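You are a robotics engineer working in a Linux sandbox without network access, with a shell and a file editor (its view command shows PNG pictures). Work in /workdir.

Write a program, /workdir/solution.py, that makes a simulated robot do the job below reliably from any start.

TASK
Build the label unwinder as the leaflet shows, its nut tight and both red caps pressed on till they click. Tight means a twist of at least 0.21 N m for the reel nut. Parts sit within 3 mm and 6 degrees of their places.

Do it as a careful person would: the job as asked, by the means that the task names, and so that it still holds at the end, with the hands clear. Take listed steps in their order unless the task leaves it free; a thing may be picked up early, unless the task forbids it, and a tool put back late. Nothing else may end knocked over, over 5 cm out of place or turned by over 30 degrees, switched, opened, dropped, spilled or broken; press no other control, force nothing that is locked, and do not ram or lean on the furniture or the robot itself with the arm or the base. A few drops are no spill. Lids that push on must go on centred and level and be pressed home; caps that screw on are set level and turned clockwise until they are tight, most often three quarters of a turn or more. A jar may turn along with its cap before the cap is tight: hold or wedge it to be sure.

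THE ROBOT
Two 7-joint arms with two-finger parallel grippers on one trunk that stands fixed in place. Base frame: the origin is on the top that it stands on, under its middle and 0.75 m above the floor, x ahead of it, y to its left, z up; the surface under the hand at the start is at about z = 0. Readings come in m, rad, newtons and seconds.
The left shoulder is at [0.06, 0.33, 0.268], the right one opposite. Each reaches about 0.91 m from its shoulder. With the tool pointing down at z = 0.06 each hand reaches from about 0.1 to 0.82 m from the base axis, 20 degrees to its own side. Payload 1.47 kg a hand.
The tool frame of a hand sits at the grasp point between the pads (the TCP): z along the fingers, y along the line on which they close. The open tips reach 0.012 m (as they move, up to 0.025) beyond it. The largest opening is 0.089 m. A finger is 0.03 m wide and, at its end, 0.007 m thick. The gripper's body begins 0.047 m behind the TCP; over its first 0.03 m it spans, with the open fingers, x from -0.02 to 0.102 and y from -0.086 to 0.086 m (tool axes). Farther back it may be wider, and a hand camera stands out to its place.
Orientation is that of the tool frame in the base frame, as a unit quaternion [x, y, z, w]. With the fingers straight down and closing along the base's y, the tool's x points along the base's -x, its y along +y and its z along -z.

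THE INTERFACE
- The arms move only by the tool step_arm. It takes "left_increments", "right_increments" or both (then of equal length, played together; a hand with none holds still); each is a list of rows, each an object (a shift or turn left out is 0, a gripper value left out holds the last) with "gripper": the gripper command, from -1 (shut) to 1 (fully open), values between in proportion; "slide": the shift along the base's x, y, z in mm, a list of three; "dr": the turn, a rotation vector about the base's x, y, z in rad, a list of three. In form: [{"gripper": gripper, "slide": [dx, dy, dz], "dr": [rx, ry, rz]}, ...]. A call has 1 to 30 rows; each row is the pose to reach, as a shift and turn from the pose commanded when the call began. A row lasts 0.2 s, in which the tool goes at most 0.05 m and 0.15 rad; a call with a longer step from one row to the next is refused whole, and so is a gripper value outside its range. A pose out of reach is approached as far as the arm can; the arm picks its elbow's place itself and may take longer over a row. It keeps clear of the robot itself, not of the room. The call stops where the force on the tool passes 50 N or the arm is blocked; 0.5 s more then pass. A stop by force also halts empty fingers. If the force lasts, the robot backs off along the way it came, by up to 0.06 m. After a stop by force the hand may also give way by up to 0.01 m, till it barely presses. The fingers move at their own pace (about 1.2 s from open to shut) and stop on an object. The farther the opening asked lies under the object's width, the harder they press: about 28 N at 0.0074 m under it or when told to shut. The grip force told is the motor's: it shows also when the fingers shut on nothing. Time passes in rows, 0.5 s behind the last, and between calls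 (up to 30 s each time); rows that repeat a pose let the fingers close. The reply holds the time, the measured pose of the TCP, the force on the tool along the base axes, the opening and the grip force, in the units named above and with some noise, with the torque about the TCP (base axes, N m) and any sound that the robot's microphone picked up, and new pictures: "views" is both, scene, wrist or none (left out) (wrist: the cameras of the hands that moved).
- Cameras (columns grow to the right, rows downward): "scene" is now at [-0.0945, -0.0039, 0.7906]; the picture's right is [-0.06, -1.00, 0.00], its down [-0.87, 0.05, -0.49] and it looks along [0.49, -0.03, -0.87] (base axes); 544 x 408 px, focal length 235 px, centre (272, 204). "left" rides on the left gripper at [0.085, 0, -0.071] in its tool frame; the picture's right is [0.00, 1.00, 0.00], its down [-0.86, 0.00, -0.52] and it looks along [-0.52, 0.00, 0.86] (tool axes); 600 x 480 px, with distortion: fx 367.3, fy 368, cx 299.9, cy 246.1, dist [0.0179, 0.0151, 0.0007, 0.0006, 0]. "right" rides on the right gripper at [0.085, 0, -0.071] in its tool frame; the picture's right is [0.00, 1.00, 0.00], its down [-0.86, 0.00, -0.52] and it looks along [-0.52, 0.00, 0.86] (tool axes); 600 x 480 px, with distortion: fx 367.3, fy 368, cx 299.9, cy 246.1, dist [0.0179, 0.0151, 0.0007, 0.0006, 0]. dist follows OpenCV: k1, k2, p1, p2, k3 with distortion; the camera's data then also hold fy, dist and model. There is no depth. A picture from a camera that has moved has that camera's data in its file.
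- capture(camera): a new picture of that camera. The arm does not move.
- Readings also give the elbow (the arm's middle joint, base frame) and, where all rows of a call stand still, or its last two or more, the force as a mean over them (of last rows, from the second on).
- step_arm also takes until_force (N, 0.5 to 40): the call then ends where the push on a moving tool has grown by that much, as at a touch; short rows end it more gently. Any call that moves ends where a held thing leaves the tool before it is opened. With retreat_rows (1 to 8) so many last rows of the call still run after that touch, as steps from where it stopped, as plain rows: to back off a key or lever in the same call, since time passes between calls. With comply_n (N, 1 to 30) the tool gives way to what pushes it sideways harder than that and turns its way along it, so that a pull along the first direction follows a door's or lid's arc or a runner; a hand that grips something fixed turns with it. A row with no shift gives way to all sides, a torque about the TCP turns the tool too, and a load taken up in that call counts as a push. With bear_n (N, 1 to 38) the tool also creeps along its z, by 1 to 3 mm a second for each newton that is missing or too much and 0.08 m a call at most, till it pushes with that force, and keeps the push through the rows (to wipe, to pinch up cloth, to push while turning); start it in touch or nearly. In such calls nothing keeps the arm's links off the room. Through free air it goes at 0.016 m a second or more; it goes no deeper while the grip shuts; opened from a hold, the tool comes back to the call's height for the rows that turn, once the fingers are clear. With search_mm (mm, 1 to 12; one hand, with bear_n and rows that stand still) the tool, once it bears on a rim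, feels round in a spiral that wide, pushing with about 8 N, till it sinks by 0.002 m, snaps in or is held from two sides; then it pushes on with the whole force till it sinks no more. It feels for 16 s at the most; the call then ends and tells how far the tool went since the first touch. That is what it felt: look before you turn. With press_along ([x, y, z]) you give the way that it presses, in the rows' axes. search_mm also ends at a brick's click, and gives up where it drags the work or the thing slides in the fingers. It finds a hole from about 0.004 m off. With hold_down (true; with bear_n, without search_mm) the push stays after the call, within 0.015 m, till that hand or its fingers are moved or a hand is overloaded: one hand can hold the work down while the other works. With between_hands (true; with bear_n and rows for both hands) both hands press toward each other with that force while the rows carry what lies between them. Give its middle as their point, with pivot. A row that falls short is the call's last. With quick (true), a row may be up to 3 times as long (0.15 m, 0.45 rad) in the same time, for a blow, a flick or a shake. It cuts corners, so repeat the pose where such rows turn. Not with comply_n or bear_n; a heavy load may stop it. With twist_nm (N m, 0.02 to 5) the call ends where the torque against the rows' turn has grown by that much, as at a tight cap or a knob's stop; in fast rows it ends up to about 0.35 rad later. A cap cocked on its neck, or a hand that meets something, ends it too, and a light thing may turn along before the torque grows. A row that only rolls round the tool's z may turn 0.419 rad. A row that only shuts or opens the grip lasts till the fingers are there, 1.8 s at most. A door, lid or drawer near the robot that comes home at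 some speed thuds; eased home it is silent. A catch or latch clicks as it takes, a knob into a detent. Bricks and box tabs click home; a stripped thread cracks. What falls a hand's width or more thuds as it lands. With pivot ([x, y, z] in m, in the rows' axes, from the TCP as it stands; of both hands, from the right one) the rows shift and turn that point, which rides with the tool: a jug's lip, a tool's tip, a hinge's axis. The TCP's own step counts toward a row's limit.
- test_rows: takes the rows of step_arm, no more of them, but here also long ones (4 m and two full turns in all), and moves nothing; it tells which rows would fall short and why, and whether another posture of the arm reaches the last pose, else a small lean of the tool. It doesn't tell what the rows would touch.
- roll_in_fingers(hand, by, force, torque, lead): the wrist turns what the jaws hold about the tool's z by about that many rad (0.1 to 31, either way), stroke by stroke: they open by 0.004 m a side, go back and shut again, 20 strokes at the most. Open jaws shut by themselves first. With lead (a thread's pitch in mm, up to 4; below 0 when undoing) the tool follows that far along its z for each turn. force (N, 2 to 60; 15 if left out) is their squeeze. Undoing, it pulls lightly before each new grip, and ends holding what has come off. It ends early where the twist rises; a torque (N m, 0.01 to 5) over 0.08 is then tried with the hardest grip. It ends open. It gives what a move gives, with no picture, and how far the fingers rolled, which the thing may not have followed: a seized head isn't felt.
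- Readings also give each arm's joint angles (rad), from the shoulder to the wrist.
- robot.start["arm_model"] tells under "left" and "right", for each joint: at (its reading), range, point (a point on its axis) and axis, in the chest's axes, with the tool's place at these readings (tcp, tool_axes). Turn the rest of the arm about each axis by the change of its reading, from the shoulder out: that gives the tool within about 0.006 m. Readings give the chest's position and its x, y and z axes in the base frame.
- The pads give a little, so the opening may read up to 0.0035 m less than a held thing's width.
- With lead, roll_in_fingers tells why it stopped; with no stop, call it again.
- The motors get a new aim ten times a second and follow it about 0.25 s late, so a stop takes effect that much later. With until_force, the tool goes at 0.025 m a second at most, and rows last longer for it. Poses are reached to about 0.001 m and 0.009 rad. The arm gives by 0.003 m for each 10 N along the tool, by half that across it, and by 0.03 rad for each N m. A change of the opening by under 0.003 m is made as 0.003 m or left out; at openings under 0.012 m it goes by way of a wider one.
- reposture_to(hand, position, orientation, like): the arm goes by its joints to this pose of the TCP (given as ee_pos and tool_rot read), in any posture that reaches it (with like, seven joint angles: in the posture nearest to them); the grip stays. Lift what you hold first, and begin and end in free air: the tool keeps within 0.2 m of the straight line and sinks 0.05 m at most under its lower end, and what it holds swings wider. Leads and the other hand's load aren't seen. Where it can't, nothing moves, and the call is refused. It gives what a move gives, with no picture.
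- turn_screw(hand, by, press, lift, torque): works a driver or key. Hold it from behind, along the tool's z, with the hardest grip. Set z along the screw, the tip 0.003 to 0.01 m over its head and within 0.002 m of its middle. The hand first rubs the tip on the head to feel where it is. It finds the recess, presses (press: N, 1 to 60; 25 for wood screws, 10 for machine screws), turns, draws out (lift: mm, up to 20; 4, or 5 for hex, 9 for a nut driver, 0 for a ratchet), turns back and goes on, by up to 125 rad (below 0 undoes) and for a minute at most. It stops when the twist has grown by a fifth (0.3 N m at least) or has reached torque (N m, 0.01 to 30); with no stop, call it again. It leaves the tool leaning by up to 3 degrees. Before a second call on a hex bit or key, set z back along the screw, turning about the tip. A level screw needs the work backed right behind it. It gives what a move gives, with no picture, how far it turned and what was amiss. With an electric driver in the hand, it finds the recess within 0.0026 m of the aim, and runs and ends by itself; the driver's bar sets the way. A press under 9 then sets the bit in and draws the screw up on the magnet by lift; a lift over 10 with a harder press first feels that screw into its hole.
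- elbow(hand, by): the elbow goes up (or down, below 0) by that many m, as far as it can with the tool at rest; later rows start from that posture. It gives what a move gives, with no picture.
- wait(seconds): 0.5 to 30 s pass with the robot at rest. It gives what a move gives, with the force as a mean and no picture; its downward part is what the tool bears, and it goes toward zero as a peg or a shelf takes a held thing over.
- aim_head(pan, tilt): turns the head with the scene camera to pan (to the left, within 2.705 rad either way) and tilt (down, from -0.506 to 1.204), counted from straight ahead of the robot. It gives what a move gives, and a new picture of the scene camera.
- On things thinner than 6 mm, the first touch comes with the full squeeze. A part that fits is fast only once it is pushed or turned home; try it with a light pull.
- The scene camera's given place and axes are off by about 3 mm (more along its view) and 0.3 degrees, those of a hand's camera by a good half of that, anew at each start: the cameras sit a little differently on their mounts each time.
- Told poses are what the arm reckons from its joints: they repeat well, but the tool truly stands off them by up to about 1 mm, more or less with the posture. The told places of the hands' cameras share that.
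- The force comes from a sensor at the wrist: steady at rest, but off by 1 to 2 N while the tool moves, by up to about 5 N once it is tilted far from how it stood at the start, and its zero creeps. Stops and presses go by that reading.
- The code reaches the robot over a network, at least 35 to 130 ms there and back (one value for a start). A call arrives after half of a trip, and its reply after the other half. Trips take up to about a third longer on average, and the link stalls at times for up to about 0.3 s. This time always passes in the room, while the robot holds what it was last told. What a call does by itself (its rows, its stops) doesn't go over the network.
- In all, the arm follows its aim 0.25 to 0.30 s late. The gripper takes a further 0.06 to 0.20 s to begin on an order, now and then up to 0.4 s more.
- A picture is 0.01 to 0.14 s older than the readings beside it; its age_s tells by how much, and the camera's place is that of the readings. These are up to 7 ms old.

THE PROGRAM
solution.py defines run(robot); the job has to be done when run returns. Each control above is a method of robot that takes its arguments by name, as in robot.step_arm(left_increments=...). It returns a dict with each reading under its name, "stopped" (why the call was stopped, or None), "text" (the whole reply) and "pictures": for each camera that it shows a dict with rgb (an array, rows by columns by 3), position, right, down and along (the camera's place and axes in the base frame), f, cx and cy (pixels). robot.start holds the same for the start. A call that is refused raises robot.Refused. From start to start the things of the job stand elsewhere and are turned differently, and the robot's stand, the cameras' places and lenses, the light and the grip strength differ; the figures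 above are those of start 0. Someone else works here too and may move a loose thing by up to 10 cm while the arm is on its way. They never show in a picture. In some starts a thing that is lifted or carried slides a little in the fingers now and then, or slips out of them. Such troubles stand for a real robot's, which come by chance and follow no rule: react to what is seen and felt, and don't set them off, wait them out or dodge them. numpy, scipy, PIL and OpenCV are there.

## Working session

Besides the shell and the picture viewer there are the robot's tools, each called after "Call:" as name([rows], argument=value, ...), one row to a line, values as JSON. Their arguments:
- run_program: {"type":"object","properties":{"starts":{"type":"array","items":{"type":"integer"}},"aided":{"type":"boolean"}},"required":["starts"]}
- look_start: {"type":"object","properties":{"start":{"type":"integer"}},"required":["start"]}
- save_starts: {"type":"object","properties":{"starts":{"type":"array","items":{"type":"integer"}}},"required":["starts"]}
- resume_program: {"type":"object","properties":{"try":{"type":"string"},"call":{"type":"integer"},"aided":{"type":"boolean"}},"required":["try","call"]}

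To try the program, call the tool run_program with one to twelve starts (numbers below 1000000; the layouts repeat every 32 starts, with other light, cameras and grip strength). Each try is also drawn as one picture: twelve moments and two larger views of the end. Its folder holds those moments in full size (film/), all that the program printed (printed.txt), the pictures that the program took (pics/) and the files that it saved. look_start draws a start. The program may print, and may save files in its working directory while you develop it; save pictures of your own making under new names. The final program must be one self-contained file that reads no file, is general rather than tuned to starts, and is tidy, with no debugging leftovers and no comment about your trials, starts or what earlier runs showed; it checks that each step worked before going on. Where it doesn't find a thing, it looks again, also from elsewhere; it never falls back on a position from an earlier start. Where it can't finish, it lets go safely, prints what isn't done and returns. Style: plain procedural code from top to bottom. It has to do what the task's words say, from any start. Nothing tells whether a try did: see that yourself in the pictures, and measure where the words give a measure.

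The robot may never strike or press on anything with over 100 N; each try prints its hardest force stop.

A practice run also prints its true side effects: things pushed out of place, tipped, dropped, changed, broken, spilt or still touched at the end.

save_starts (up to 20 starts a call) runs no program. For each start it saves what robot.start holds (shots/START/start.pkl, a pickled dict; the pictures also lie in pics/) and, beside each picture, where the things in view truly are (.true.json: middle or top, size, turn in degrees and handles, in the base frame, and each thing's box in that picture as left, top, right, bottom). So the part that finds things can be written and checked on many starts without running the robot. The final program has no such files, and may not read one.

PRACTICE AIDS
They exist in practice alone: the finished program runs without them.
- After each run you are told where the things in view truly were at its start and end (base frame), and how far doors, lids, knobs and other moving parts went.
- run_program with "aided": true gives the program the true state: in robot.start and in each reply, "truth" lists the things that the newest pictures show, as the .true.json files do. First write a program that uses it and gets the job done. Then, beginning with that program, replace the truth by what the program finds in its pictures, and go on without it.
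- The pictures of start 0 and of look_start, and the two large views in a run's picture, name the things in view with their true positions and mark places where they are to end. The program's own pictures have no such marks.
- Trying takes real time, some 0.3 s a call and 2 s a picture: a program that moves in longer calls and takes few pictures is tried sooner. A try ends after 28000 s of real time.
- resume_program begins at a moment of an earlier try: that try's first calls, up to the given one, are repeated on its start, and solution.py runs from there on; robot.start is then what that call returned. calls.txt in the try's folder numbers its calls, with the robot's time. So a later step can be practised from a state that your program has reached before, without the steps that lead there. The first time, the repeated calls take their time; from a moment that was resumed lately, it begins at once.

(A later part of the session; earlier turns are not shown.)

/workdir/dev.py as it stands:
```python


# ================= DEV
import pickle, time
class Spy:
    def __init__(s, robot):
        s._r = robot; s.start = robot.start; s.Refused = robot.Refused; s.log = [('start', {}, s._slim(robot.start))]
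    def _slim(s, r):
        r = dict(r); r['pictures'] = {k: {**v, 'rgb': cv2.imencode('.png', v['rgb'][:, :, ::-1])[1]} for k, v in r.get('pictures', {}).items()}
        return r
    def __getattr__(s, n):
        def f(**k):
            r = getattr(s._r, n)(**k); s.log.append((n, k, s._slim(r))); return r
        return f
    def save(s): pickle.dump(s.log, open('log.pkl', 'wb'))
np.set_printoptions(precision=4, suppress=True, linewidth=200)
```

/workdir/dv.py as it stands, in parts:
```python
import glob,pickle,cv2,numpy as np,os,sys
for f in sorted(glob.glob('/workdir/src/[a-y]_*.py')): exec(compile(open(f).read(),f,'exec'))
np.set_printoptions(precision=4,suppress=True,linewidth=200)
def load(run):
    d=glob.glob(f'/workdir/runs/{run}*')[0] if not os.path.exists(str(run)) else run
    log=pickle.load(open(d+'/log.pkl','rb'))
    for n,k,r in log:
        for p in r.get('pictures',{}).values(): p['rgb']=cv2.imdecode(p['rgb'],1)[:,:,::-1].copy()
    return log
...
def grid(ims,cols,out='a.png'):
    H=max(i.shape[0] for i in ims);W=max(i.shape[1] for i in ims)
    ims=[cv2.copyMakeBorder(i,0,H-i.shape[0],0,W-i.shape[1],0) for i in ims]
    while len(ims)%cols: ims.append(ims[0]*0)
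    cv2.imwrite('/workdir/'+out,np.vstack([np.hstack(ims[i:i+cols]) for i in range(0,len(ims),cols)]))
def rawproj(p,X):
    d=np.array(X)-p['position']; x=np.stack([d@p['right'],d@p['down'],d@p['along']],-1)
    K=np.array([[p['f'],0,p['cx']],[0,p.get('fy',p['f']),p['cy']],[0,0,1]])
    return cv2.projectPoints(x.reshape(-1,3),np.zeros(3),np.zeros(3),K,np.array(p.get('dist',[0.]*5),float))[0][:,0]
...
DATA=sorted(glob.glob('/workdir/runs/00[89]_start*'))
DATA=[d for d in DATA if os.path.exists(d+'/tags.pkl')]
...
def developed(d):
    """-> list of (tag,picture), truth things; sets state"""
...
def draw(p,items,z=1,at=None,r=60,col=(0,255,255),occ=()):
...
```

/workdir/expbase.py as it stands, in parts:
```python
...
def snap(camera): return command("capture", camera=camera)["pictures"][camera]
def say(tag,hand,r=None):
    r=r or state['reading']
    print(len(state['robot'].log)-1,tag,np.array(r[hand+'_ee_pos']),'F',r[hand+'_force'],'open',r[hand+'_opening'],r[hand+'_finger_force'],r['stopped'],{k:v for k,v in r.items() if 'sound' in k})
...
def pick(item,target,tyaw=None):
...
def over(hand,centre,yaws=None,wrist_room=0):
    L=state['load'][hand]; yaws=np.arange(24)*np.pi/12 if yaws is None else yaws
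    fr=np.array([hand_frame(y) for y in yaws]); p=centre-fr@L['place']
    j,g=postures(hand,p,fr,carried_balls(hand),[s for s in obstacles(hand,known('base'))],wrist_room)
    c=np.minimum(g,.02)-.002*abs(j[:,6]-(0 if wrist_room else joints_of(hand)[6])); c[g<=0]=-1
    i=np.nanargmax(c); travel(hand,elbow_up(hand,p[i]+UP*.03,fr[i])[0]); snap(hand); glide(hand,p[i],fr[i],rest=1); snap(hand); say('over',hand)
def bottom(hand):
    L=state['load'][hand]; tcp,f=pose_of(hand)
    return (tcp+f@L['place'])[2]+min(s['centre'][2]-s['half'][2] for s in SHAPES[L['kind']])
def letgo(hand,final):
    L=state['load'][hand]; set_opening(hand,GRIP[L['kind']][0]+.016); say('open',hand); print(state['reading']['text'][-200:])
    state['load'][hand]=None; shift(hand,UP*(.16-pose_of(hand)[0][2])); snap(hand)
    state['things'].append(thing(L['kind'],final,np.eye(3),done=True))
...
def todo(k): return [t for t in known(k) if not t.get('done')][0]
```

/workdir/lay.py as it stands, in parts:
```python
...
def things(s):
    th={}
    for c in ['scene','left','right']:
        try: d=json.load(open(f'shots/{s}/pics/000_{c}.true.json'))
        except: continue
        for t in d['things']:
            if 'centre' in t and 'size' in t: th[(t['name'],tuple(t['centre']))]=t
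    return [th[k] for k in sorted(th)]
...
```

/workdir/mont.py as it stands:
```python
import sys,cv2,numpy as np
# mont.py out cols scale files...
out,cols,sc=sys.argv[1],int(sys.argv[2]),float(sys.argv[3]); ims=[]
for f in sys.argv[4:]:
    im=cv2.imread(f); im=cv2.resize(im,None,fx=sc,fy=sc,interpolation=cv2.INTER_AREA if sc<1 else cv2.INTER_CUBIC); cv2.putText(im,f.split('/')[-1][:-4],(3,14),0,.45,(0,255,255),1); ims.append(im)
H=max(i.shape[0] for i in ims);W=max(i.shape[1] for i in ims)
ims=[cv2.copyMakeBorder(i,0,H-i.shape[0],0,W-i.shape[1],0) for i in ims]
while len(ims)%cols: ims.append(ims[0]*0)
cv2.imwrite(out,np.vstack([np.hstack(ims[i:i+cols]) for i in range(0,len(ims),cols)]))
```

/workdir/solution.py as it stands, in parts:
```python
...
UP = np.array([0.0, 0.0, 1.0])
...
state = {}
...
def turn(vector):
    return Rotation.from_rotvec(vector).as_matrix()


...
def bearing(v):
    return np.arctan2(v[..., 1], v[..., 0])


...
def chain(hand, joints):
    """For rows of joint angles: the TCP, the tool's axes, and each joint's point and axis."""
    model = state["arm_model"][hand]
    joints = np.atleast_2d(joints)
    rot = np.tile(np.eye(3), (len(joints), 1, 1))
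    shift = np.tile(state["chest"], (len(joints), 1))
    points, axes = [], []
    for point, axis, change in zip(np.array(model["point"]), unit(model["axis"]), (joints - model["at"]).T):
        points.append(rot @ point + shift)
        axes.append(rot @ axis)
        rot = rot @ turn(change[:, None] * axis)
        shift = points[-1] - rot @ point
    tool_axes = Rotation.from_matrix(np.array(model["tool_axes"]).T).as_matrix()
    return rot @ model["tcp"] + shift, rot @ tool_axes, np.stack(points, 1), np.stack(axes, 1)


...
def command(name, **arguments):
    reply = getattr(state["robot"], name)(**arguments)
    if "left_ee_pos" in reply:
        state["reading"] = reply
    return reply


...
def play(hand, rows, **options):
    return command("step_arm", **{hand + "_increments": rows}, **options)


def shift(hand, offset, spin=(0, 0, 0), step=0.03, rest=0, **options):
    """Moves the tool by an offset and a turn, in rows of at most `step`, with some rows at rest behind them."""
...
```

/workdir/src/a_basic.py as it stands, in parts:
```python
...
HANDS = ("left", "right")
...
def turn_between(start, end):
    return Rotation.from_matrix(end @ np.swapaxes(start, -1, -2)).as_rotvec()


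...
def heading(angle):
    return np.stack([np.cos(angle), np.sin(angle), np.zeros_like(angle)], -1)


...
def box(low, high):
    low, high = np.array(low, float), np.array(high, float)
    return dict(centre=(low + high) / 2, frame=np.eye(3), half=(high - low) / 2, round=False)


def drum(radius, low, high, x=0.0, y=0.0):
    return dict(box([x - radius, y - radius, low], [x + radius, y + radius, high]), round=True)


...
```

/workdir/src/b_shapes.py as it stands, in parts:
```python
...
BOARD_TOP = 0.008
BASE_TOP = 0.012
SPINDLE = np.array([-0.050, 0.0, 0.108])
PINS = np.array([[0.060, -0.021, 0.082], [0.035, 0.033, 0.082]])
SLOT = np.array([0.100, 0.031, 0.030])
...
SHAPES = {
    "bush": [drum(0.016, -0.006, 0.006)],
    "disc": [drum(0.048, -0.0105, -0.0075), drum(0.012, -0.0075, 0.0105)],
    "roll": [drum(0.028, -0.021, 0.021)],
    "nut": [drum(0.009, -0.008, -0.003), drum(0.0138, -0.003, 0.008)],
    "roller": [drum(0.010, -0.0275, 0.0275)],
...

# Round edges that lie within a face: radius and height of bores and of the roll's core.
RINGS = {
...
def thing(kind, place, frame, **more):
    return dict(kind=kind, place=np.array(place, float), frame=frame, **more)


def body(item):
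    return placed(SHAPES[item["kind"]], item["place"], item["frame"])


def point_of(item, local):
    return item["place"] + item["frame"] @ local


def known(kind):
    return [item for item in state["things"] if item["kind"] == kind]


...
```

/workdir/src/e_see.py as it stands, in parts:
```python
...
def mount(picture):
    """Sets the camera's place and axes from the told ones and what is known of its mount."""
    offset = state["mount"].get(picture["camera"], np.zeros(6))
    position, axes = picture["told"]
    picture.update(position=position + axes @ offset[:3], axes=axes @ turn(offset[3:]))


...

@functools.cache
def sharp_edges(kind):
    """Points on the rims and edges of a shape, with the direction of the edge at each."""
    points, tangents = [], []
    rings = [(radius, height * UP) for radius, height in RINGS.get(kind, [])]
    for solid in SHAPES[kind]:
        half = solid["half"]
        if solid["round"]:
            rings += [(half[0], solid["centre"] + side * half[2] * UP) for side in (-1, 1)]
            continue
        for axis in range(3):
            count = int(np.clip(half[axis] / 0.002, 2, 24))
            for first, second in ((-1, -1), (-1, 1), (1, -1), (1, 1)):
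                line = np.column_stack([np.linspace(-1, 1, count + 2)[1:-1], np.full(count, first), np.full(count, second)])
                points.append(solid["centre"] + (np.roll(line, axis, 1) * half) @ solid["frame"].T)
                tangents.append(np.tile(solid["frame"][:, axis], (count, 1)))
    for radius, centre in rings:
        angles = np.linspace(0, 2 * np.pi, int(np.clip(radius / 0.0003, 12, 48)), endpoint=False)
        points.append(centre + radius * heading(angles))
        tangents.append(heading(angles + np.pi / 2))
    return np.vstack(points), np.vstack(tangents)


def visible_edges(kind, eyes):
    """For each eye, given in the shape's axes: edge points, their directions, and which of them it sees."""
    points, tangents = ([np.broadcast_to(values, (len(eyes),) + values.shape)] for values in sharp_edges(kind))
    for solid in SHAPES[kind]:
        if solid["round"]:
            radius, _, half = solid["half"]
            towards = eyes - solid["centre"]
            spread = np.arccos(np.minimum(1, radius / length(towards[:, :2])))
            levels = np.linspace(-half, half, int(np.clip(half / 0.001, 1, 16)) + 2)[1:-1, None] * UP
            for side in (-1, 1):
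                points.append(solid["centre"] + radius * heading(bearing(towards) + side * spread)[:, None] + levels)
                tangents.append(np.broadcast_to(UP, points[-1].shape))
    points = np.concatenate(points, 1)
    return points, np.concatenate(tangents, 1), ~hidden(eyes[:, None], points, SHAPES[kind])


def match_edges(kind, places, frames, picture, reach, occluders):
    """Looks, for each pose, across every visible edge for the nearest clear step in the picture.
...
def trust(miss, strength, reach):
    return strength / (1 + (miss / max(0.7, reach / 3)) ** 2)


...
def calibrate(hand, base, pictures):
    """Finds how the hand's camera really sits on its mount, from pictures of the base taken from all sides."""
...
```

```bash
cd /workdir && tail -2 runs/012_start1/calls.txt
python3 - <<'E'
import pickle,numpy as np
th=pickle.load(open('/workdir/runs/010_start1/things.pkl','rb'))
s='TH=['+','.join(f"({t['kind']!r},{t['place'].round(4).tolist()},{t.get('yaw',0)},{t.get('done',False)})" for t in th)+']\n'
import sys; sys.path.insert(0,'/workdir')
am=pickle.load(open('/workdir/shots/1/start.pkl','rb'))['arm_model']
s+='AM='+repr(am)+'\n'
open('/workdir/th1.py','w').write(s)
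E
cat > exp2.py <<'E'
def short(r):
    print('   ',' | '.join(l for l in r['text'].split('\n') if not l.startswith(('left_','chest','head','right_joint','right joints','right_elbow','right_tool_rot','truth'))),[(t['name'],t['centre'],t['yaw'],t['tilt']) for t in r.get('truth',[]) if t['name'] in WATCH])
WATCH=()
def run(robot):
    global WATCH
    robot=Spy(robot)
    state.update(robot=robot,reading=robot.start,arm_model=AM,chest=np.array([0,0,.268]),things=[thing(k,p,turn([0,0,np.radians(y)]),done=d) for k,p,y,d in TH],load=dict(left=None,right=None))
    base=known('base')[0]; base['place']=np.array([.318,-.1258,0]); base['frame']=turn([0,0,np.radians(178.3)])
    h='right'; command('wait',seconds=.5)
    try:
        shift(h,UP*.04)
        for P in PINS:
            S=point_of(base,P); h=pick(todo('roller'),S); over(h,S+UP*.036)
            r=shift(h,UP*(.014-bottom(h)),until_force=4,rest=1); say('lower',h); print('bottom',bottom(h))
            if bottom(h)>.02:
                short(play(h,[{}]*10,bear_n=4,search_mm=4)); print('bottom',bottom(h))
            letgo(h,S*[1,1,0]+UP*.0435)
        WATCH=('pin cap','guide roller','unwinder base')
        for P in PINS:
            S=point_of(base,P); h=pick(todo('cap'),S); over(h,S+UP*.016)
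            r=shift(h,UP*(.06-bottom(h)),until_force=4,rest=1); say('lower',h); print('bottom',bottom(h)); snap(h); short(robot.log[-1][2])
            for f in (10,18,26,34):
                short(play(h,[{}]*8,bear_n=f)); print('bottom',bottom(h))
            letgo(h,S*[1,1,0]+UP*.08); short(robot.log[-1][2])
        WATCH=('peel plate','unwinder base')
        S=point_of(base,SLOT); h=pick(todo('plate'),S); over(h,S+UP*.045,bearing(base['frame'][:,1])+np.array([0,np.pi]))
        r=shift(h,UP*(.01-bottom(h)),until_force=4,rest=1); say('lower',h); print('bottom',bottom(h)); snap(h); short(robot.log[-1][2])
        letgo(h,S*[1,1,0]+UP*.046); short(robot.log[-1][2])
    finally:
        robot.save()
E
sed -i 's/^BASE_TOP = 0.012/BASE_TOP = 0.016/' src/b_shapes.py; sed -i "s/; print(state\['reading'\]\['text'\]\[-200:\])//" expbase.py
cat src/[a-y]_*.py dev.py expbase.py th1.py exp2.py > solution.py
```

```text
108 360.6 s step_arm
109 360.7 s capture
```

Call:
resume_program(try="012_start1", call=109, aided=true)

```text
start 1: the program ran to its end; ended at 521 s after 98 calls; force stops 0; side effects: none; picture: runs/013_start1/film.png
truly, at the start (base frame, m): unwinder base middle [0.32, -0.125, 0.054], turned 179.0 degrees; reel disc middle [0.136, 0.165, 0.019], turned -40.0 degrees; reel disc middle [0.229, 0.088, 0.019], turned -40.0 degrees; pickup label roll middle [0.074, 0.089, 0.029], turned -40.0 degrees; brass bush middle [0.115, -0.049, 0.006], turned 153.0 degrees; guide roller middle [0.506, -0.181, 0.036], turned -167.0 degrees; guide roller middle [0.579, -0.179, 0.036], turned -46.0 degrees; peel plate middle [0.628, -0.236, 0.038], turned -32.0 degrees; reel nut middle [0.618, -0.305, 0.016], turned -71.0 degrees; pin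 cap middle [0.611, -0.215, 0.016], turned 2.0 degrees; pin cap middle [0.499, -0.283, 0.016], turned 163.0 degrees; unwinder leaflet middle [0.495, 0.094, 0.133], turned -41.0 degrees; guide board middle [0.556, -0.238, 0.012], turned -32.0 degrees
truly, at the end (base frame, m): unwinder base middle [0.318, -0.126, 0.054], turned 178.0 degrees; reel disc middle [0.368, -0.127, 0.038], turned -98.0 degrees; reel disc middle [0.368, -0.127, 0.083], turned -70.0 degrees; pickup label roll middle [0.368, -0.126, 0.052], turned -104.0 degrees; guide roller middle [0.259, -0.101, 0.044], turned -137.0 degrees; guide roller middle [0.282, -0.157, 0.044], turned -26.0 degrees; peel plate middle [0.218, -0.147, 0.049], turned -2.0 degrees; reel nut middle [0.368, -0.127, 0.102], turned -117.0 degrees; pin cap middle [0.259, -0.101, 0.08], turned 25.0 degrees; pin cap middle [0.282, -0.157, 0.08], turned -171.0 degrees; reel board middle [0.157, 0.096, 0.004], turned -40.0 degrees; right window handle middle [0.496, 0.326, 0.527], turned to 0.0 degrees (shut 0.0, open 90.0); unwinder leaflet middle [0.495, 0.094, 0.133], turned -41.0 degrees; guide board middle [0.556, -0.238, 0.012], turned -32.0 degrees
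truly, parts that move: right window handle turns from 0 (shut) to 90 (open) degrees: 0 at the start, 0 to 0 on the way, 0 at the end
 ('guide roller', [0.259, -0.101, 0.044], -137.0, 0), ('guide roller', [0.282, -0.157, 0.044], -26.0, 0), ('pin cap', [0.259, -0.101, 0.08], 25.0, 0), ('pin cap', [0.283, -0.156, 0.081], -167.0, 1)]
bottom 0.07270409333767155
    clock: 496.7 | right_ee_pos: [0.2838, -0.1571, 0.0956] | right_force: [-7.7, -5.2, 25.1] | right_mean force: [-7.3, -4.59, 23.39] | right_moment: [-0.29, 0.21, 0.03] | right_opening: 0.0155 | right_finger_force: 28.1 | heard: snap [('unwinder base', [0.318, -0.126, 0.054], 178.0, 0), ('guide roller', [0.259, -0.101, 0.044], -137.0, 0), ('guide roller', [0.282, -0.157, 0.044], -26.0, 0), ('pin cap', [0.259, -0.101, 0.08], 25.0, 0), ('pin cap', [0.282, -0.156, 0.08], -171.0, 1)]
bottom 0.06720308470593839
    clock: 499.0 | right_ee_pos: [0.2838, -0.1571, 0.0954] | right_force: [-12.4, -8.0, 35.7] | right_mean force: [-11.78, -7.77, 34.11] | right_moment: [-0.36, 0.3, 0.02] | right_opening: 0.0155 | right_finger_force: 27.3 [('unwinder base', [0.318, -0.126, 0.054], 178.0, 0), ('guide roller', [0.259, -0.101, 0.044], -137.0, 0), ('guide roller', [0.282, -0.156, 0.044], -26.0, 0), ('pin cap', [0.259, -0.101, 0.08], 25.0, 0), ('pin cap', [0.282, -0.156, 0.08], -171.0, 1)]
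bottom 0.06700308470593838
78 open [ 0.2837 -0.1574  0.0955] F [0.4, 1.0, -0.2] open 0.0325 0.0 None {}
    taken [('unwinder base', [0.318, -0.126, 0.054], 178.0, 0), ('guide roller', [0.259, -0.101, 0.044], -137.0, 0), ('guide roller', [0.282, -0.157, 0.044], -26.0, 0), ('pin cap', [0.259, -0.101, 0.08], 25.0, 0), ('pin cap', [0.282, -0.157, 0.08], -171.0, 1)]
plate (np.float64(0.020303471538694162), 'right')
85 down [ 0.6282 -0.2364  0.0749] F [0.2, 0.4, -0.1] open 0.0245 0.1 None {}
86 shut [ 0.6281 -0.2364  0.0749] F [0.3, 0.5, -0.4] open 0.004 25.6 None {}
87 lift [ 0.6278 -0.2359  0.1546] F [0.4, 0.7, -1.1] open 0.004 25.4 None {}
93 over [ 0.2172 -0.1538  0.1127] F [0.1, 0.6, -0.3] open 0.004 25.7 None {}
94 lower [ 0.2176 -0.1536  0.1013] F [1.0, 1.2, 0.4] open 0.004 25.7 stopped in row 2 (right hand): the force on the tool changed by as much as was asked; the commanded pose now lies on the row's line, as far along as the tool got {}
bottom 0.034399016400135984
    taken [('unwinder base', [0.318, -0.126, 0.054], 178.0, 0), ('peel plate', [0.218, -0.154, 0.064], -2.0, 1)]
96 open [ 0.2175 -0.1538  0.1012] F [0.6, 0.8, -0.5] open 0.02 0.0 None {}
    taken [('unwinder base', [0.318, -0.126, 0.054], 178.0, 0), ('peel plate', [0.218, -0.147, 0.049], -2.0, 63)]
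```

```bash
cd /workdir && cut -c1-330 runs/013_start1/printed.txt | sed 's/right_//g; s/stopped in row.*//' | grep -v "down\|lift" | cut -c1-260 | head -52; cd runs/013_start1/pics; ls *.png | tr '\n' ' '
```

```text
roller (np.float64(0.021878833276625285), 'right')
8 shut [ 0.5051 -0.1806  0.0663] F [0.6, 0.6, 0.0] open 0.02 27.9 None {}
15 over [ 0.2587 -0.103   0.1481] F [0.2, 0.1, -0.4] open 0.02 27.8 None {}
16 lower [ 0.2585 -0.1026  0.1074] F [0.0, 1.5, -0.1] open 0.02 27.8 
bottom 0.049598128284186
    clock: 401.8 | ee_pos: [0.2587, -0.1014, 0.0745] | force: [-1.4, -4.0, 1.9] | mean force: [-0.09, 0.75, 2.25] | moment: [-0.12, 0.05, -0.02] | opening: 0.02 | finger_force: 27.6 | the right tool went since the first touch: [-0.0002, 0.0012, -0.0002] []
bottom 0.01669104223123059
18 open [ 0.2586 -0.1015  0.0744] F [0.3, 0.5, -0.5] open 0.036 0.1 None {}
roller (np.float64(0.019948312165750992), 'right')
26 shut [ 0.5792 -0.1795  0.066 ] F [0.5, 0.6, -0.1] open 0.0192 27.9 None {}
32 over [ 0.282  -0.1582  0.1483] F [0.4, 0.3, -0.6] open 0.0192 27.7 None {}
33 lower [ 0.282  -0.1577  0.1038] F [0.3, 1.1, -1.1] open 0.0192 27.7 
bottom 0.046298243297029945
    clock: 444.2 | ee_pos: [0.2812, -0.1573, 0.0742] | force: [0.5, 0.4, -0.1] | mean force: [0.15, 1.85, 2.04] | moment: [-0.05, 0.08, -0.01] | opening: 0.0187 | finger_force: 27.7 | the right tool went since the first touch: [-0.001, 0.0003, -0.0001] | 
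bottom 0.016696825499092512
35 open [ 0.2811 -0.1573  0.0742] F [0.4, 0.6, -1.0] open 0.0355 0.1 None {}
cap (np.float64(0.001257944239552986), 'right')
43 shut [ 0.6111 -0.2149  0.0362] F [0.3, 0.7, 0.0] open 0.0155 27.9 None {}
49 over [ 0.2594 -0.1032  0.1181] F [0.2, 0.3, -0.3] open 0.0155 27.5 None {}
50 lower [ 0.2585 -0.1024  0.109 ] F [-0.1, 0.9, -0.8] open 0.0155 27.7 
bottom 0.08080006320997268
    taken [('unwinder base', [0.318, -0.126, 0.054], 178.0, 0), ('guide roller', [0.259, -0.101, 0.044], -137.0, 0), ('guide roller', [0.282, -0.157, 0.044], -26.0, 0), ('pin cap', [0.259, -0.102, 0.089], 32.0, 1)]
    clock: 463.6 | ee_pos: [0.2589, -0.1015, 0.1016] | force: [-4.1, -0.5, 9.3] | mean force: [-4.14, -0.32, 7.78] | moment: [-0.12, 0.15, -0.01] | opening: 0.0155 | finger_force: 27.8 [('unwinder base', [0.318, -0.126, 0.054], 178.0, 0), ('guide roller', [0.2
bottom 0.07339986744494054
    clock: 465.9 | ee_pos: [0.259, -0.1014, 0.1014] | force: [-6.6, -3.7, 17.2] | mean force: [-6.62, -3.73, 17.56] | moment: [-0.18, 0.21, -0.01] | opening: 0.0155 | finger_force: 27.6 [('unwinder base', [0.318, -0.126, 0.054], 178.0, 0), ('guide roller', [0.
bottom 0.07320010361003579
    clock: 468.1 | ee_pos: [0.2602, -0.1019, 0.0953] | force: [-5.8, -7.1, 24.8] | mean force: [-6.83, -6.29, 22.8] | moment: [-0.33, 0.27, 0.02] | opening: 0.0155 | finger_force: 27.8 | heard: snap [('unwinder base', [0.318, -0.126, 0.054], 178.0, 0), ('guide
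bottom 0.06709986744494054
    clock: 470.4 | ee_pos: [0.2603, -0.1018, 0.0952] | force: [-9.0, -9.6, 32.2] | mean force: [-9.22, -10.13, 33.23] | moment: [-0.4, 0.24, 0.02] | opening: 0.0155 | finger_force: 27.8 [('unwinder base', [0.318, -0.126, 0.054], 178.0, 0), ('guide roller', [0.
bottom 0.06699967167912532
56 open [ 0.2602 -0.102   0.0952] F [0.5, 0.9, -0.3] open 0.0315 0.1 None {}
    taken [('unwinder base', [0.318, -0.126, 0.054], 178.0, 0), ('guide roller', [0.259, -0.101, 0.044], -137.0, 0), ('guide roller', [0.282, -0.157, 0.044], -26.0, 0), ('pin cap', [0.259, -0.101, 0.08], 25.0, 0)]
cap (np.float64(0.0202161871001581), 'right')
65 shut [ 0.4995 -0.2836  0.0364] F [0.2, 0.8, -0.3] open 0.0155 27.7 None {}
71 over [ 0.2823 -0.1584  0.1184] F [0.2, 0.3, 0.4] open 0.0155 28.0 None {}
72 lower [ 0.2827 -0.1573  0.1093] F [0.2, 1.6, -0.1] open 0.0155 27.9 
bottom 0.08090647373920998
    taken [('unwinder base', [0.318, -0.126, 0.054], 178.0, 0), ('guide roller', [0.259, -0.101, 0.044], -137.0, 0), ('guide roller', [0.282, -0.157, 0.044], -26.0, 0), ('pin cap', [0.259, -0.101, 0.08], 25.0, 0), ('pin cap', [0.282, -0.157, 0.089], -167.0, 1)
    clock: 492.2 | ee_pos: [0.2829, -0.1569, 0.1013] | force: [-2.0, 0.3, 9.0] | mean force: [-2.43, 1.65, 6.61] | moment: [-0.14, 0.05, -0.02] | opening: 0.0155 | finger_force: 27.8 [('unwinder base', [0.318, -0.126, 0.054], 178.0, 0), ('guide roller', [0.259
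bottom 0.07290367533353267
    clock: 494.4 | ee_pos: [0.283, -0.1569, 0.1011] | force: [-5.7, -0.6, 17.7] | mean force: [-5.81, -0.36, 17.2] | moment: [-0.12, 0.18, -0.01] | opening: 0.0155 | finger_force: 28.4 [('unwinder base', [0.318, -0.126, 0.054], 178.0, 0), ('guide roller', [0.2
bottom 0.07270409333767155
    clock: 496.7 | ee_pos: [0.2838, -0.1571, 0.0956] | force: [-7.7, -5.2, 25.1] | mean force: [-7.3, -4.59, 23.39] | moment: [-0.29, 0.21, 0.03] | opening: 0.0155 | finger_force: 28.1 | heard: snap [('unwinder base', [0.318, -0.126, 0.054], 178.0, 0), ('guide
bottom 0.06720308470593839
    clock: 499.0 | ee_pos: [0.2838, -0.1571, 0.0954] | force: [-12.4, -8.0, 35.7] | mean force: [-11.78, -7.77, 34.11] | moment: [-0.36, 0.3, 0.02] | opening: 0.0155 | finger_force: 27.3 [('unwinder base', [0.318, -0.126, 0.054], 178.0, 0), ('guide roller', [0
bottom 0.06700308470593838
78 open [ 0.2837 -0.1574  0.0955] F [0.4, 1.0, -0.2] open 0.0325 0.0 None {}
    taken [('unwinder base', [0.318, -0.126, 0.054], 178.0, 0), ('guide roller', [0.259, -0.101, 0.044], -137.0, 0), ('guide roller', [0.282, -0.157, 0.044], -26.0, 0), ('pin cap', [0.259, -0.101, 0.08], 25.0, 0), ('pin cap', [0.282, -0.157, 0.08], -171.0, 1)]
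plate (np.float64(0.020303471538694162), 'right')
86 shut [ 0.6281 -0.2364  0.0749] F [0.3, 0.5, -0.4] open 0.004 25.6 None {}
93 over [ 0.2172 -0.1538  0.1127] F [0.1, 0.6, -0.3] open 0.004 25.7 None {}
94 lower [ 0.2176 -0.1536  0.1013] F [1.0, 1.2, 0.4] open 0.004 25.7 
138_right.png 143_right.png 149_right.png 152_right.png 154_right.png 160_right.png 163_right.png 168_right.png 170_right.png 172_right.png 178_right.png 181_right.png 186_right.png 188_right.png 190_right.png 192_right.png 200_right.png 204_right.png 209_right.png 211_right.png 213_right.png 215_right.png 223_right.png 226_right.png 231_right.png 234_right.png 236_right.png 238_right.png 241_right.png 
```

```bash
cd /workdir/runs/013_start1/pics && python3 /workdir/mont.py /workdir/a.png 4 0.75 143_right.png 149_right.png 152_right.png 178_right.png 186_right.png 190_right.png 200_right.png 215_right.png 223_right.png 226_right.png 231_right.png 236_right.png
```

```text
(no output)
```

View /workdir/a.png

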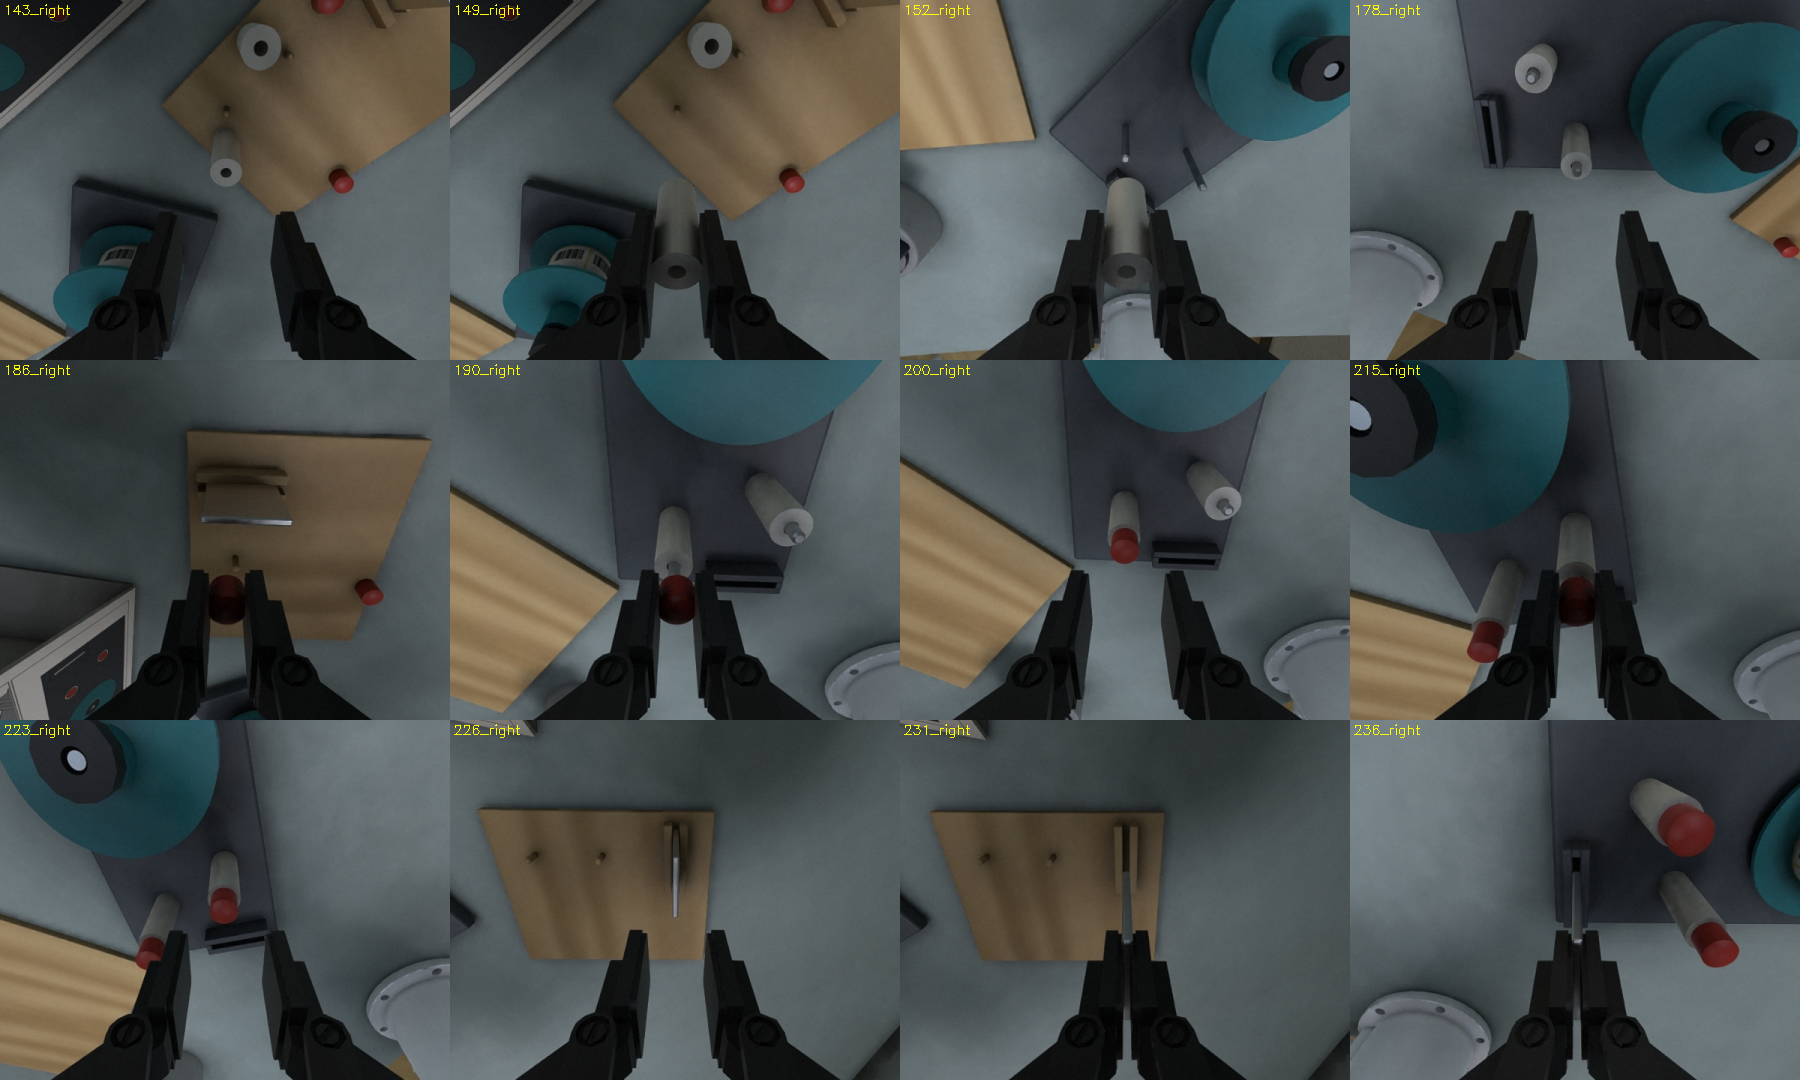

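```bash
cd /workdir
cat > t2.py <<'E'
from dv import *
D,th=developed(DATA[8])
b=[t for t in th if t['kind']=='base'][0]
P=[p for t,p in D if t[0]=='base']
state['things']=[b]
for h in HANDS:
    Q=[p for p in P if p['camera']==h]
    if Q: calibrate(h,b,Q); print(h,state['mount'][h],b['place'])
ims=[]
for p in P[:3]:
    for X in (SPINDLE-[0,0,.02],PINS[0]-[0,0,.02],SLOT):
        ims.append(draw(p,[b],5,point_of(b,X),48))
grid(ims,3)
E
python3 t2.py
```

```text
right [ 0.0016  0.0004 -0.0001  0.0028  0.0014  0.0001] [ 0.3277 -0.0806 -0.0001]
```

View /workdir/a.png

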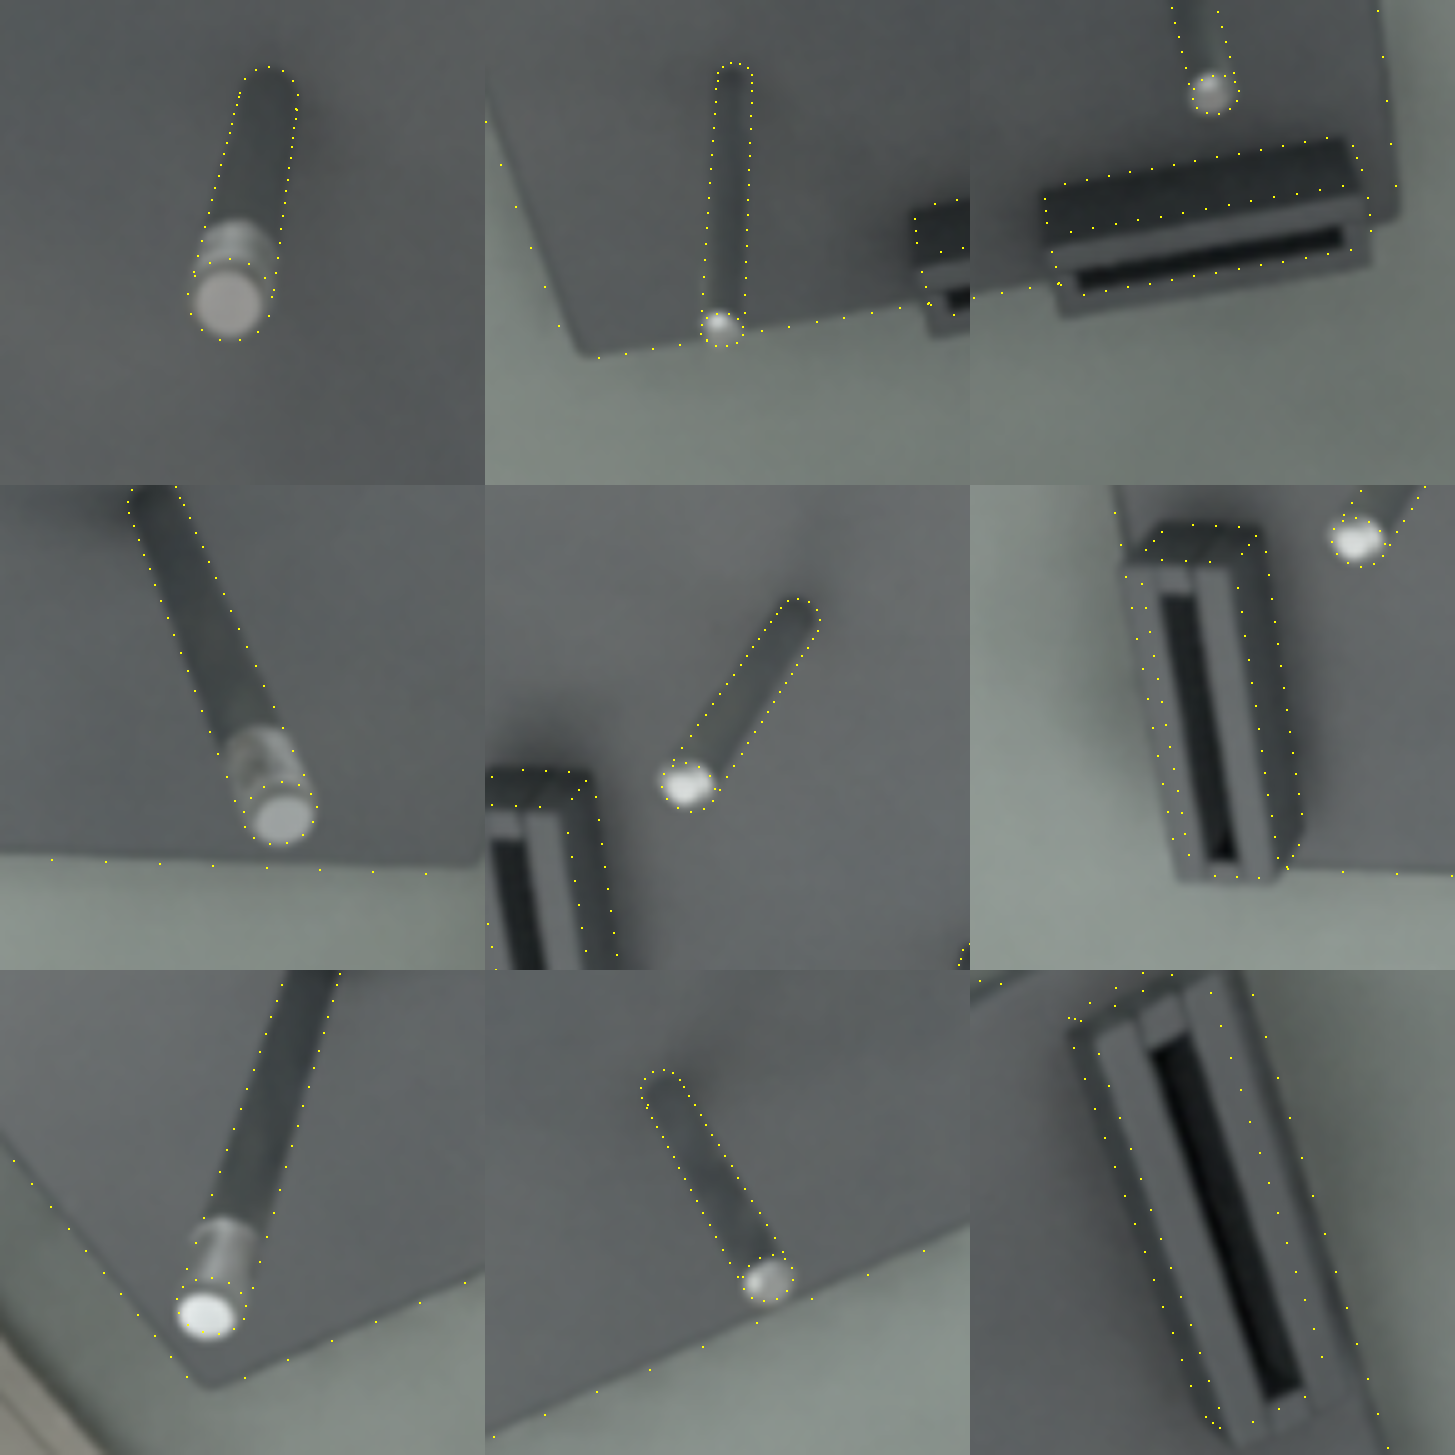

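```bash
cd /workdir && python3 - <<'E'
import re
s=open('src/e_see.py').read()
old=s[s.index('@functools.cache\ndef sharp_edges'):s.index('def visible_edges')]
new='''@functools.cache
def sharp_edges(kind):
    """Points on the rims and edges of a shape, with the direction of the edge at each."""
    points, tangents = [], []
    for solid in SHAPES[kind] + OPENINGS.get(kind, []):
        half = solid["half"]
        sides = (-1, 1) if half[2] else (0,)
        if solid["round"]:
            angles = np.linspace(0, 2 * np.pi, 16 if half[0] < 0.006 else 48, endpoint=False)
            edges = [(heading(angles) + side * UP, heading(angles + np.pi / 2)) for side in sides]
        else:
            edges = []
            for axis in np.flatnonzero(half):
                along = np.eye(3)[axis]
                shares = np.linspace(-1, 1, 26 if half[axis] > 0.018 else 6)[1:-1, None]
                corners = {tuple([x, y, z] * (1 - along)) for x in (-1, 1) for y in (-1, 1) for z in sides}
                edges += [(corner + shares * along, np.tile(along, (len(shares), 1))) for corner in sorted(corners)]
        points += [solid["centre"] + (line * half) @ solid["frame"].T for line, _ in edges]
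        tangents += [direction @ solid["frame"].T for _, direction in edges]
    return np.vstack(points), np.vstack(tangents)


'''
s=s.replace(old,new).replace("int(np.clip(half / 0.001, 1, 16)) + 2","18 if half > 0.012 else 7 if half > 0.003 else 3")
open('src/e_see.py','w').write(s)
s=open('src/b_shapes.py').read()
old=s[s.index('# Round edges that lie'):s.index('TABLE =')]
new='''# Edges that lie within a face: bores, the roll's core and the slots.
OPENINGS = {
    "bush": [drum(0.0045, z, z) for z in (-0.006, 0.006)],
    "disc": [drum(0.0045, z, z) for z in (-0.0105, 0.0105)],
    "roll": [drum(0.013, z, z) for z in (-0.021, 0.021)],
    "nut": [drum(0.004, z, z) for z in (-0.008, 0.008)],
    "roller": [drum(0.0035, z, z) for z in (-0.0275, 0.0275)],
    "cap": [drum(0.003, -0.008, -0.008)],
}

'''
open('src/b_shapes.py','w').write(s.replace(old,new))
E
cat > dims.py <<'E'
from dv import *
def fitdims(kind,make,p0,sets,rounds=(4,3,3,2,2,1.5,1.5),fixed=(),mountfree=True,pose_sd=[.02,.02,.001,.002,.002,.2]):
    """sets: list of (item,pictures,occluders); joint solve of dims + poses + mounts"""
    names=[n for n in p0 if n not in fixed]; p=dict(p0)
    def put(p): SHAPES[kind],OPENINGS[kind]=make(**p); sharp_edges.cache_clear()
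    offs=[np.zeros(6) for _ in sets]; first=[(it['place'].copy(),it['frame'].copy()) for it,_,_ in sets]
    for reach in rounds:
        n=len(names); N=np.eye(n)*3/.003**2; g=np.array([(p0[k]-p[k])*3/.003**2 for k in names]); loc=[]; rms=[]
        for (it,P,occ),off,(pl0,fr0) in zip(sets,offs,first):
            st=3/np.square(pose_sd+([.002]*3+[.004]*3 if mountfree else [1e-6]*6))
            H=np.zeros((n+12,n+12)); b=np.zeros(n+12); H[n:,n:]+=np.diag(st); b[n:n+3]=st[:3]*(pl0-it['place']); b[n+3:n+6]=st[3:6]*turn_between(it['frame'],fr0); b[n+6:]=-st[6:]*off
            for q in P:
                put(p); X,G,m,s,seen=(v[0] for v in match_edges(kind,it['place'][None],it['frame'][None],q,reach,occ))
                eye=((q['position']-it['place'])@it['frame'])[None]; X0=visible_edges(kind,eye)[0][0]; cols=[]
                for k in names:
                    put({**p,k:p[k]+1e-6}); cols.append(np.sum((visible_edges(kind,eye)[0][0]-X0)@it['frame'].T*G,1)/1e-6)
                J=np.column_stack(cols+[G,np.cross(X-it['place'],G),-G@q['axes'],-np.cross(X-q['position'],G)@q['axes']]); w=trust(m,s,reach)
                H+=J.T*w@J; b+=J.T*w@m; rms.append(np.sqrt((w*m*m).sum()/max(w.sum(),1e-6)))
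            A=np.linalg.inv(H[n:,n:]); N+=H[:n,:n]-H[:n,n:]@A@H[n:,:n]; g+=b[:n]-H[:n,n:]@A@b[n:]; loc.append((A,H[n:,:n],b[n:]))
        d=np.linalg.solve(N,g)
        for k,v in zip(names,d): p[k]+=v
        for (it,P,occ),off,(A,B,b) in zip(sets,offs,loc):
            e=A@(b-B@d); it['place']=it['place']+e[:3]; it['frame']=turn(e[3:6])@it['frame']; off+=e[6:]
            if mountfree:
                for q in P: state['mount'][q['camera']]=off; mount(q)
    put(p); print(kind,'rms',np.mean(rms).round(3),{k:round(float(v)*1000,2) for k,v in p.items()})
    return p,offs
E
cat > t2.py <<'E'
from dims import *
sets=[];tr=[]
for d in DATA:
    D,th=developed(d); b=[t for t in th if t['kind']=='base'][0]
    for h in HANDS:
        Q=[p for t,p in D if t[0]=='base' and p['camera']==h]
        if Q: sets.append((dict(b),Q,[s for t in th if t['kind']=='leaflet' for s in body(t)])); tr.append((d[-7:],h,b))
def make(hx,hy,top,sx,sy,sr,sh,tr,tz,ax,ay,bx,by,pr,pz,kx,ky,khx,khy,kz,ix,iy):
    return [box([-hx,-hy,0],[hx,hy,top]),drum(sr,top,sh,sx,sy),drum(tr,sh,tz,sx,sy),drum(pr,top,pz,ax,ay),drum(pr,top,pz,bx,by),box([kx-khx,ky-khy,top],[kx+khx,ky+khy,kz])],[box([kx-ix,ky-iy,kz],[kx+ix,ky+iy,kz])]
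p0=dict(hx=.115,hy=.065,top=.016,sx=-.05,sy=0,sr=.004,sh=.094,tr=.0033,tz=.108,ax=.06,ay=-.021,bx=.035,by=.033,pr=.003,pz=.080,kx=.1,ky=.031,khx=.007,khy=.027,kz=.034,ix=.0025,iy=.0225)
p,offs=fitdims('base',make,p0,sets,rounds=(5,4,3,3,2,2,1.5,1.5,1.5))
for (it,Q,_),o,(n,h,b) in zip(sets,offs,tr): print(n,h,len(Q),((it['place']-b['place'])*1000).round(1),np.degrees(turn_between(b['frame'],it['frame'])).round(2),(o*1000).round(1))
ims=[]
it,P,_=sets[9]
for p in P[:2]:
    for X in (SPINDLE-[0,0,.02],PINS[0]-[0,0,.02],SLOT): ims.append(draw(p,[it],5,point_of(it,X),48))
grid(ims,3)
E
python3 t2.py
```

```text
base rms 0.431 {'hx': 114.94, 'hy': 64.69, 'top': 14.63, 'sx': -50.33, 'sy': -0.1, 'sr': 3.88, 'sh': 92.58, 'tr': 3.04, 'tz': 107.42, 'ax': 60.31, 'ay': -22.21, 'bx': 35.17, 'by': 32.0, 'pr': 2.81, 'pz': 79.57, 'kx': 100.43, 'ky': 29.1, 'khx': 7.72, 'khy': 26.93, 'kz': 32.63, 'ix': 2.66, 'iy': 22.72}
_start0 left 3 [-0.2 -0.9 -0.1] [-0.02 -0.01  0.14] [-0.7  1.4  0.1 -3.1 -0.7 -0.1]
_start0 right 3 [ 1.1  0.3 -0. ] [ 0.   -0.1   0.29] [-0.9 -0.5 -0.3 -2.3  1.7  1.4]
start26 right 3 [-1.   0.3  0.3] [0.01 0.01 0.15] [ 0.7 -0.2  1.1 -3.7 -3.3 -2.3]
start48 left 3 [-0.1  0.7 -0.4] [0.09 0.1  0.31] [-1.  -1.  -2.2 -1.1  2.6  2.3]
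start48 right 3 [-1.3 -0.5  0.3] [-0.07  0.13  0.48] [-0.2 -2.9 -0.5 -1.5 -1.1 -0.6]
start68 left 3 [ 0.2 -0.2 -0.4] [ 0.06 -0.01 -0.38] [-0.4  0.  -1.8  0.2 -0.1 -0.1]
start68 right 3 [ 0.4 -0.1  0.1] [ 0.02 -0.   -0.37] [-0.9 -0.3 -0.   0.2 -0.9 -0.2]
start69 right 3 [-0.3  0.  -0.2] [-0.01 -0.03 -0.39] [-1.6 -0.7 -1.1 -2.5  3.5  2.7]
start75 right 3 [0.4 0.2 0.3] [-0.03  0.   -0.06] [ 1.7  0.5  1.8 -0.4 -0.7 -1.1]
start76 right 3 [ 0.9 -0.2 -0.3] [ 0.03  0.03 -0.68] [-0.1  1.2 -0.4 -2.   0.5  0.3]
start84 right 3 [ 0.4  0.  -0.4] [-0.02 -0.   -0.4 ] [ 1.9  0.5 -1.5 -3.4  0.6 -0.6]
start85 right 3 [-0.1  0.2  0.3] [ 0.03 -0.02 -0.6 ] [ 1.7 -1.1  0.8  0.3  1.1 -0.2]
start86 left 3 [ 0.8 -0.3 -0.1] [-0.   -0.    0.06] [ 0.3  1.5  1.  -1.9  5.   2.7]
start86 right 3 [0.4 0.2 0.1] [-0.04  0.04  0.48] [ 0.4 -1.7 -0.4 -2.8  0.1 -0. ]
start89 right 3 [0.1 1.1 0.3] [ 0.07 -0.07 -0.22] [ 0.1 -1.6  0.7 -2.8  3.1  1.7]
start92 right 3 [-0.1  0.2  0.2] [ 0.04 -0.01  0.12] [-0.9  2.   2.3 -1.4 -0.   0.4]
start95 right 3 [-0.3 -0.1 -0.2] [-0.08 -0.15  0.13] [ 1.3  2.8  0.4  5.5 -5.7 -4. ]
```

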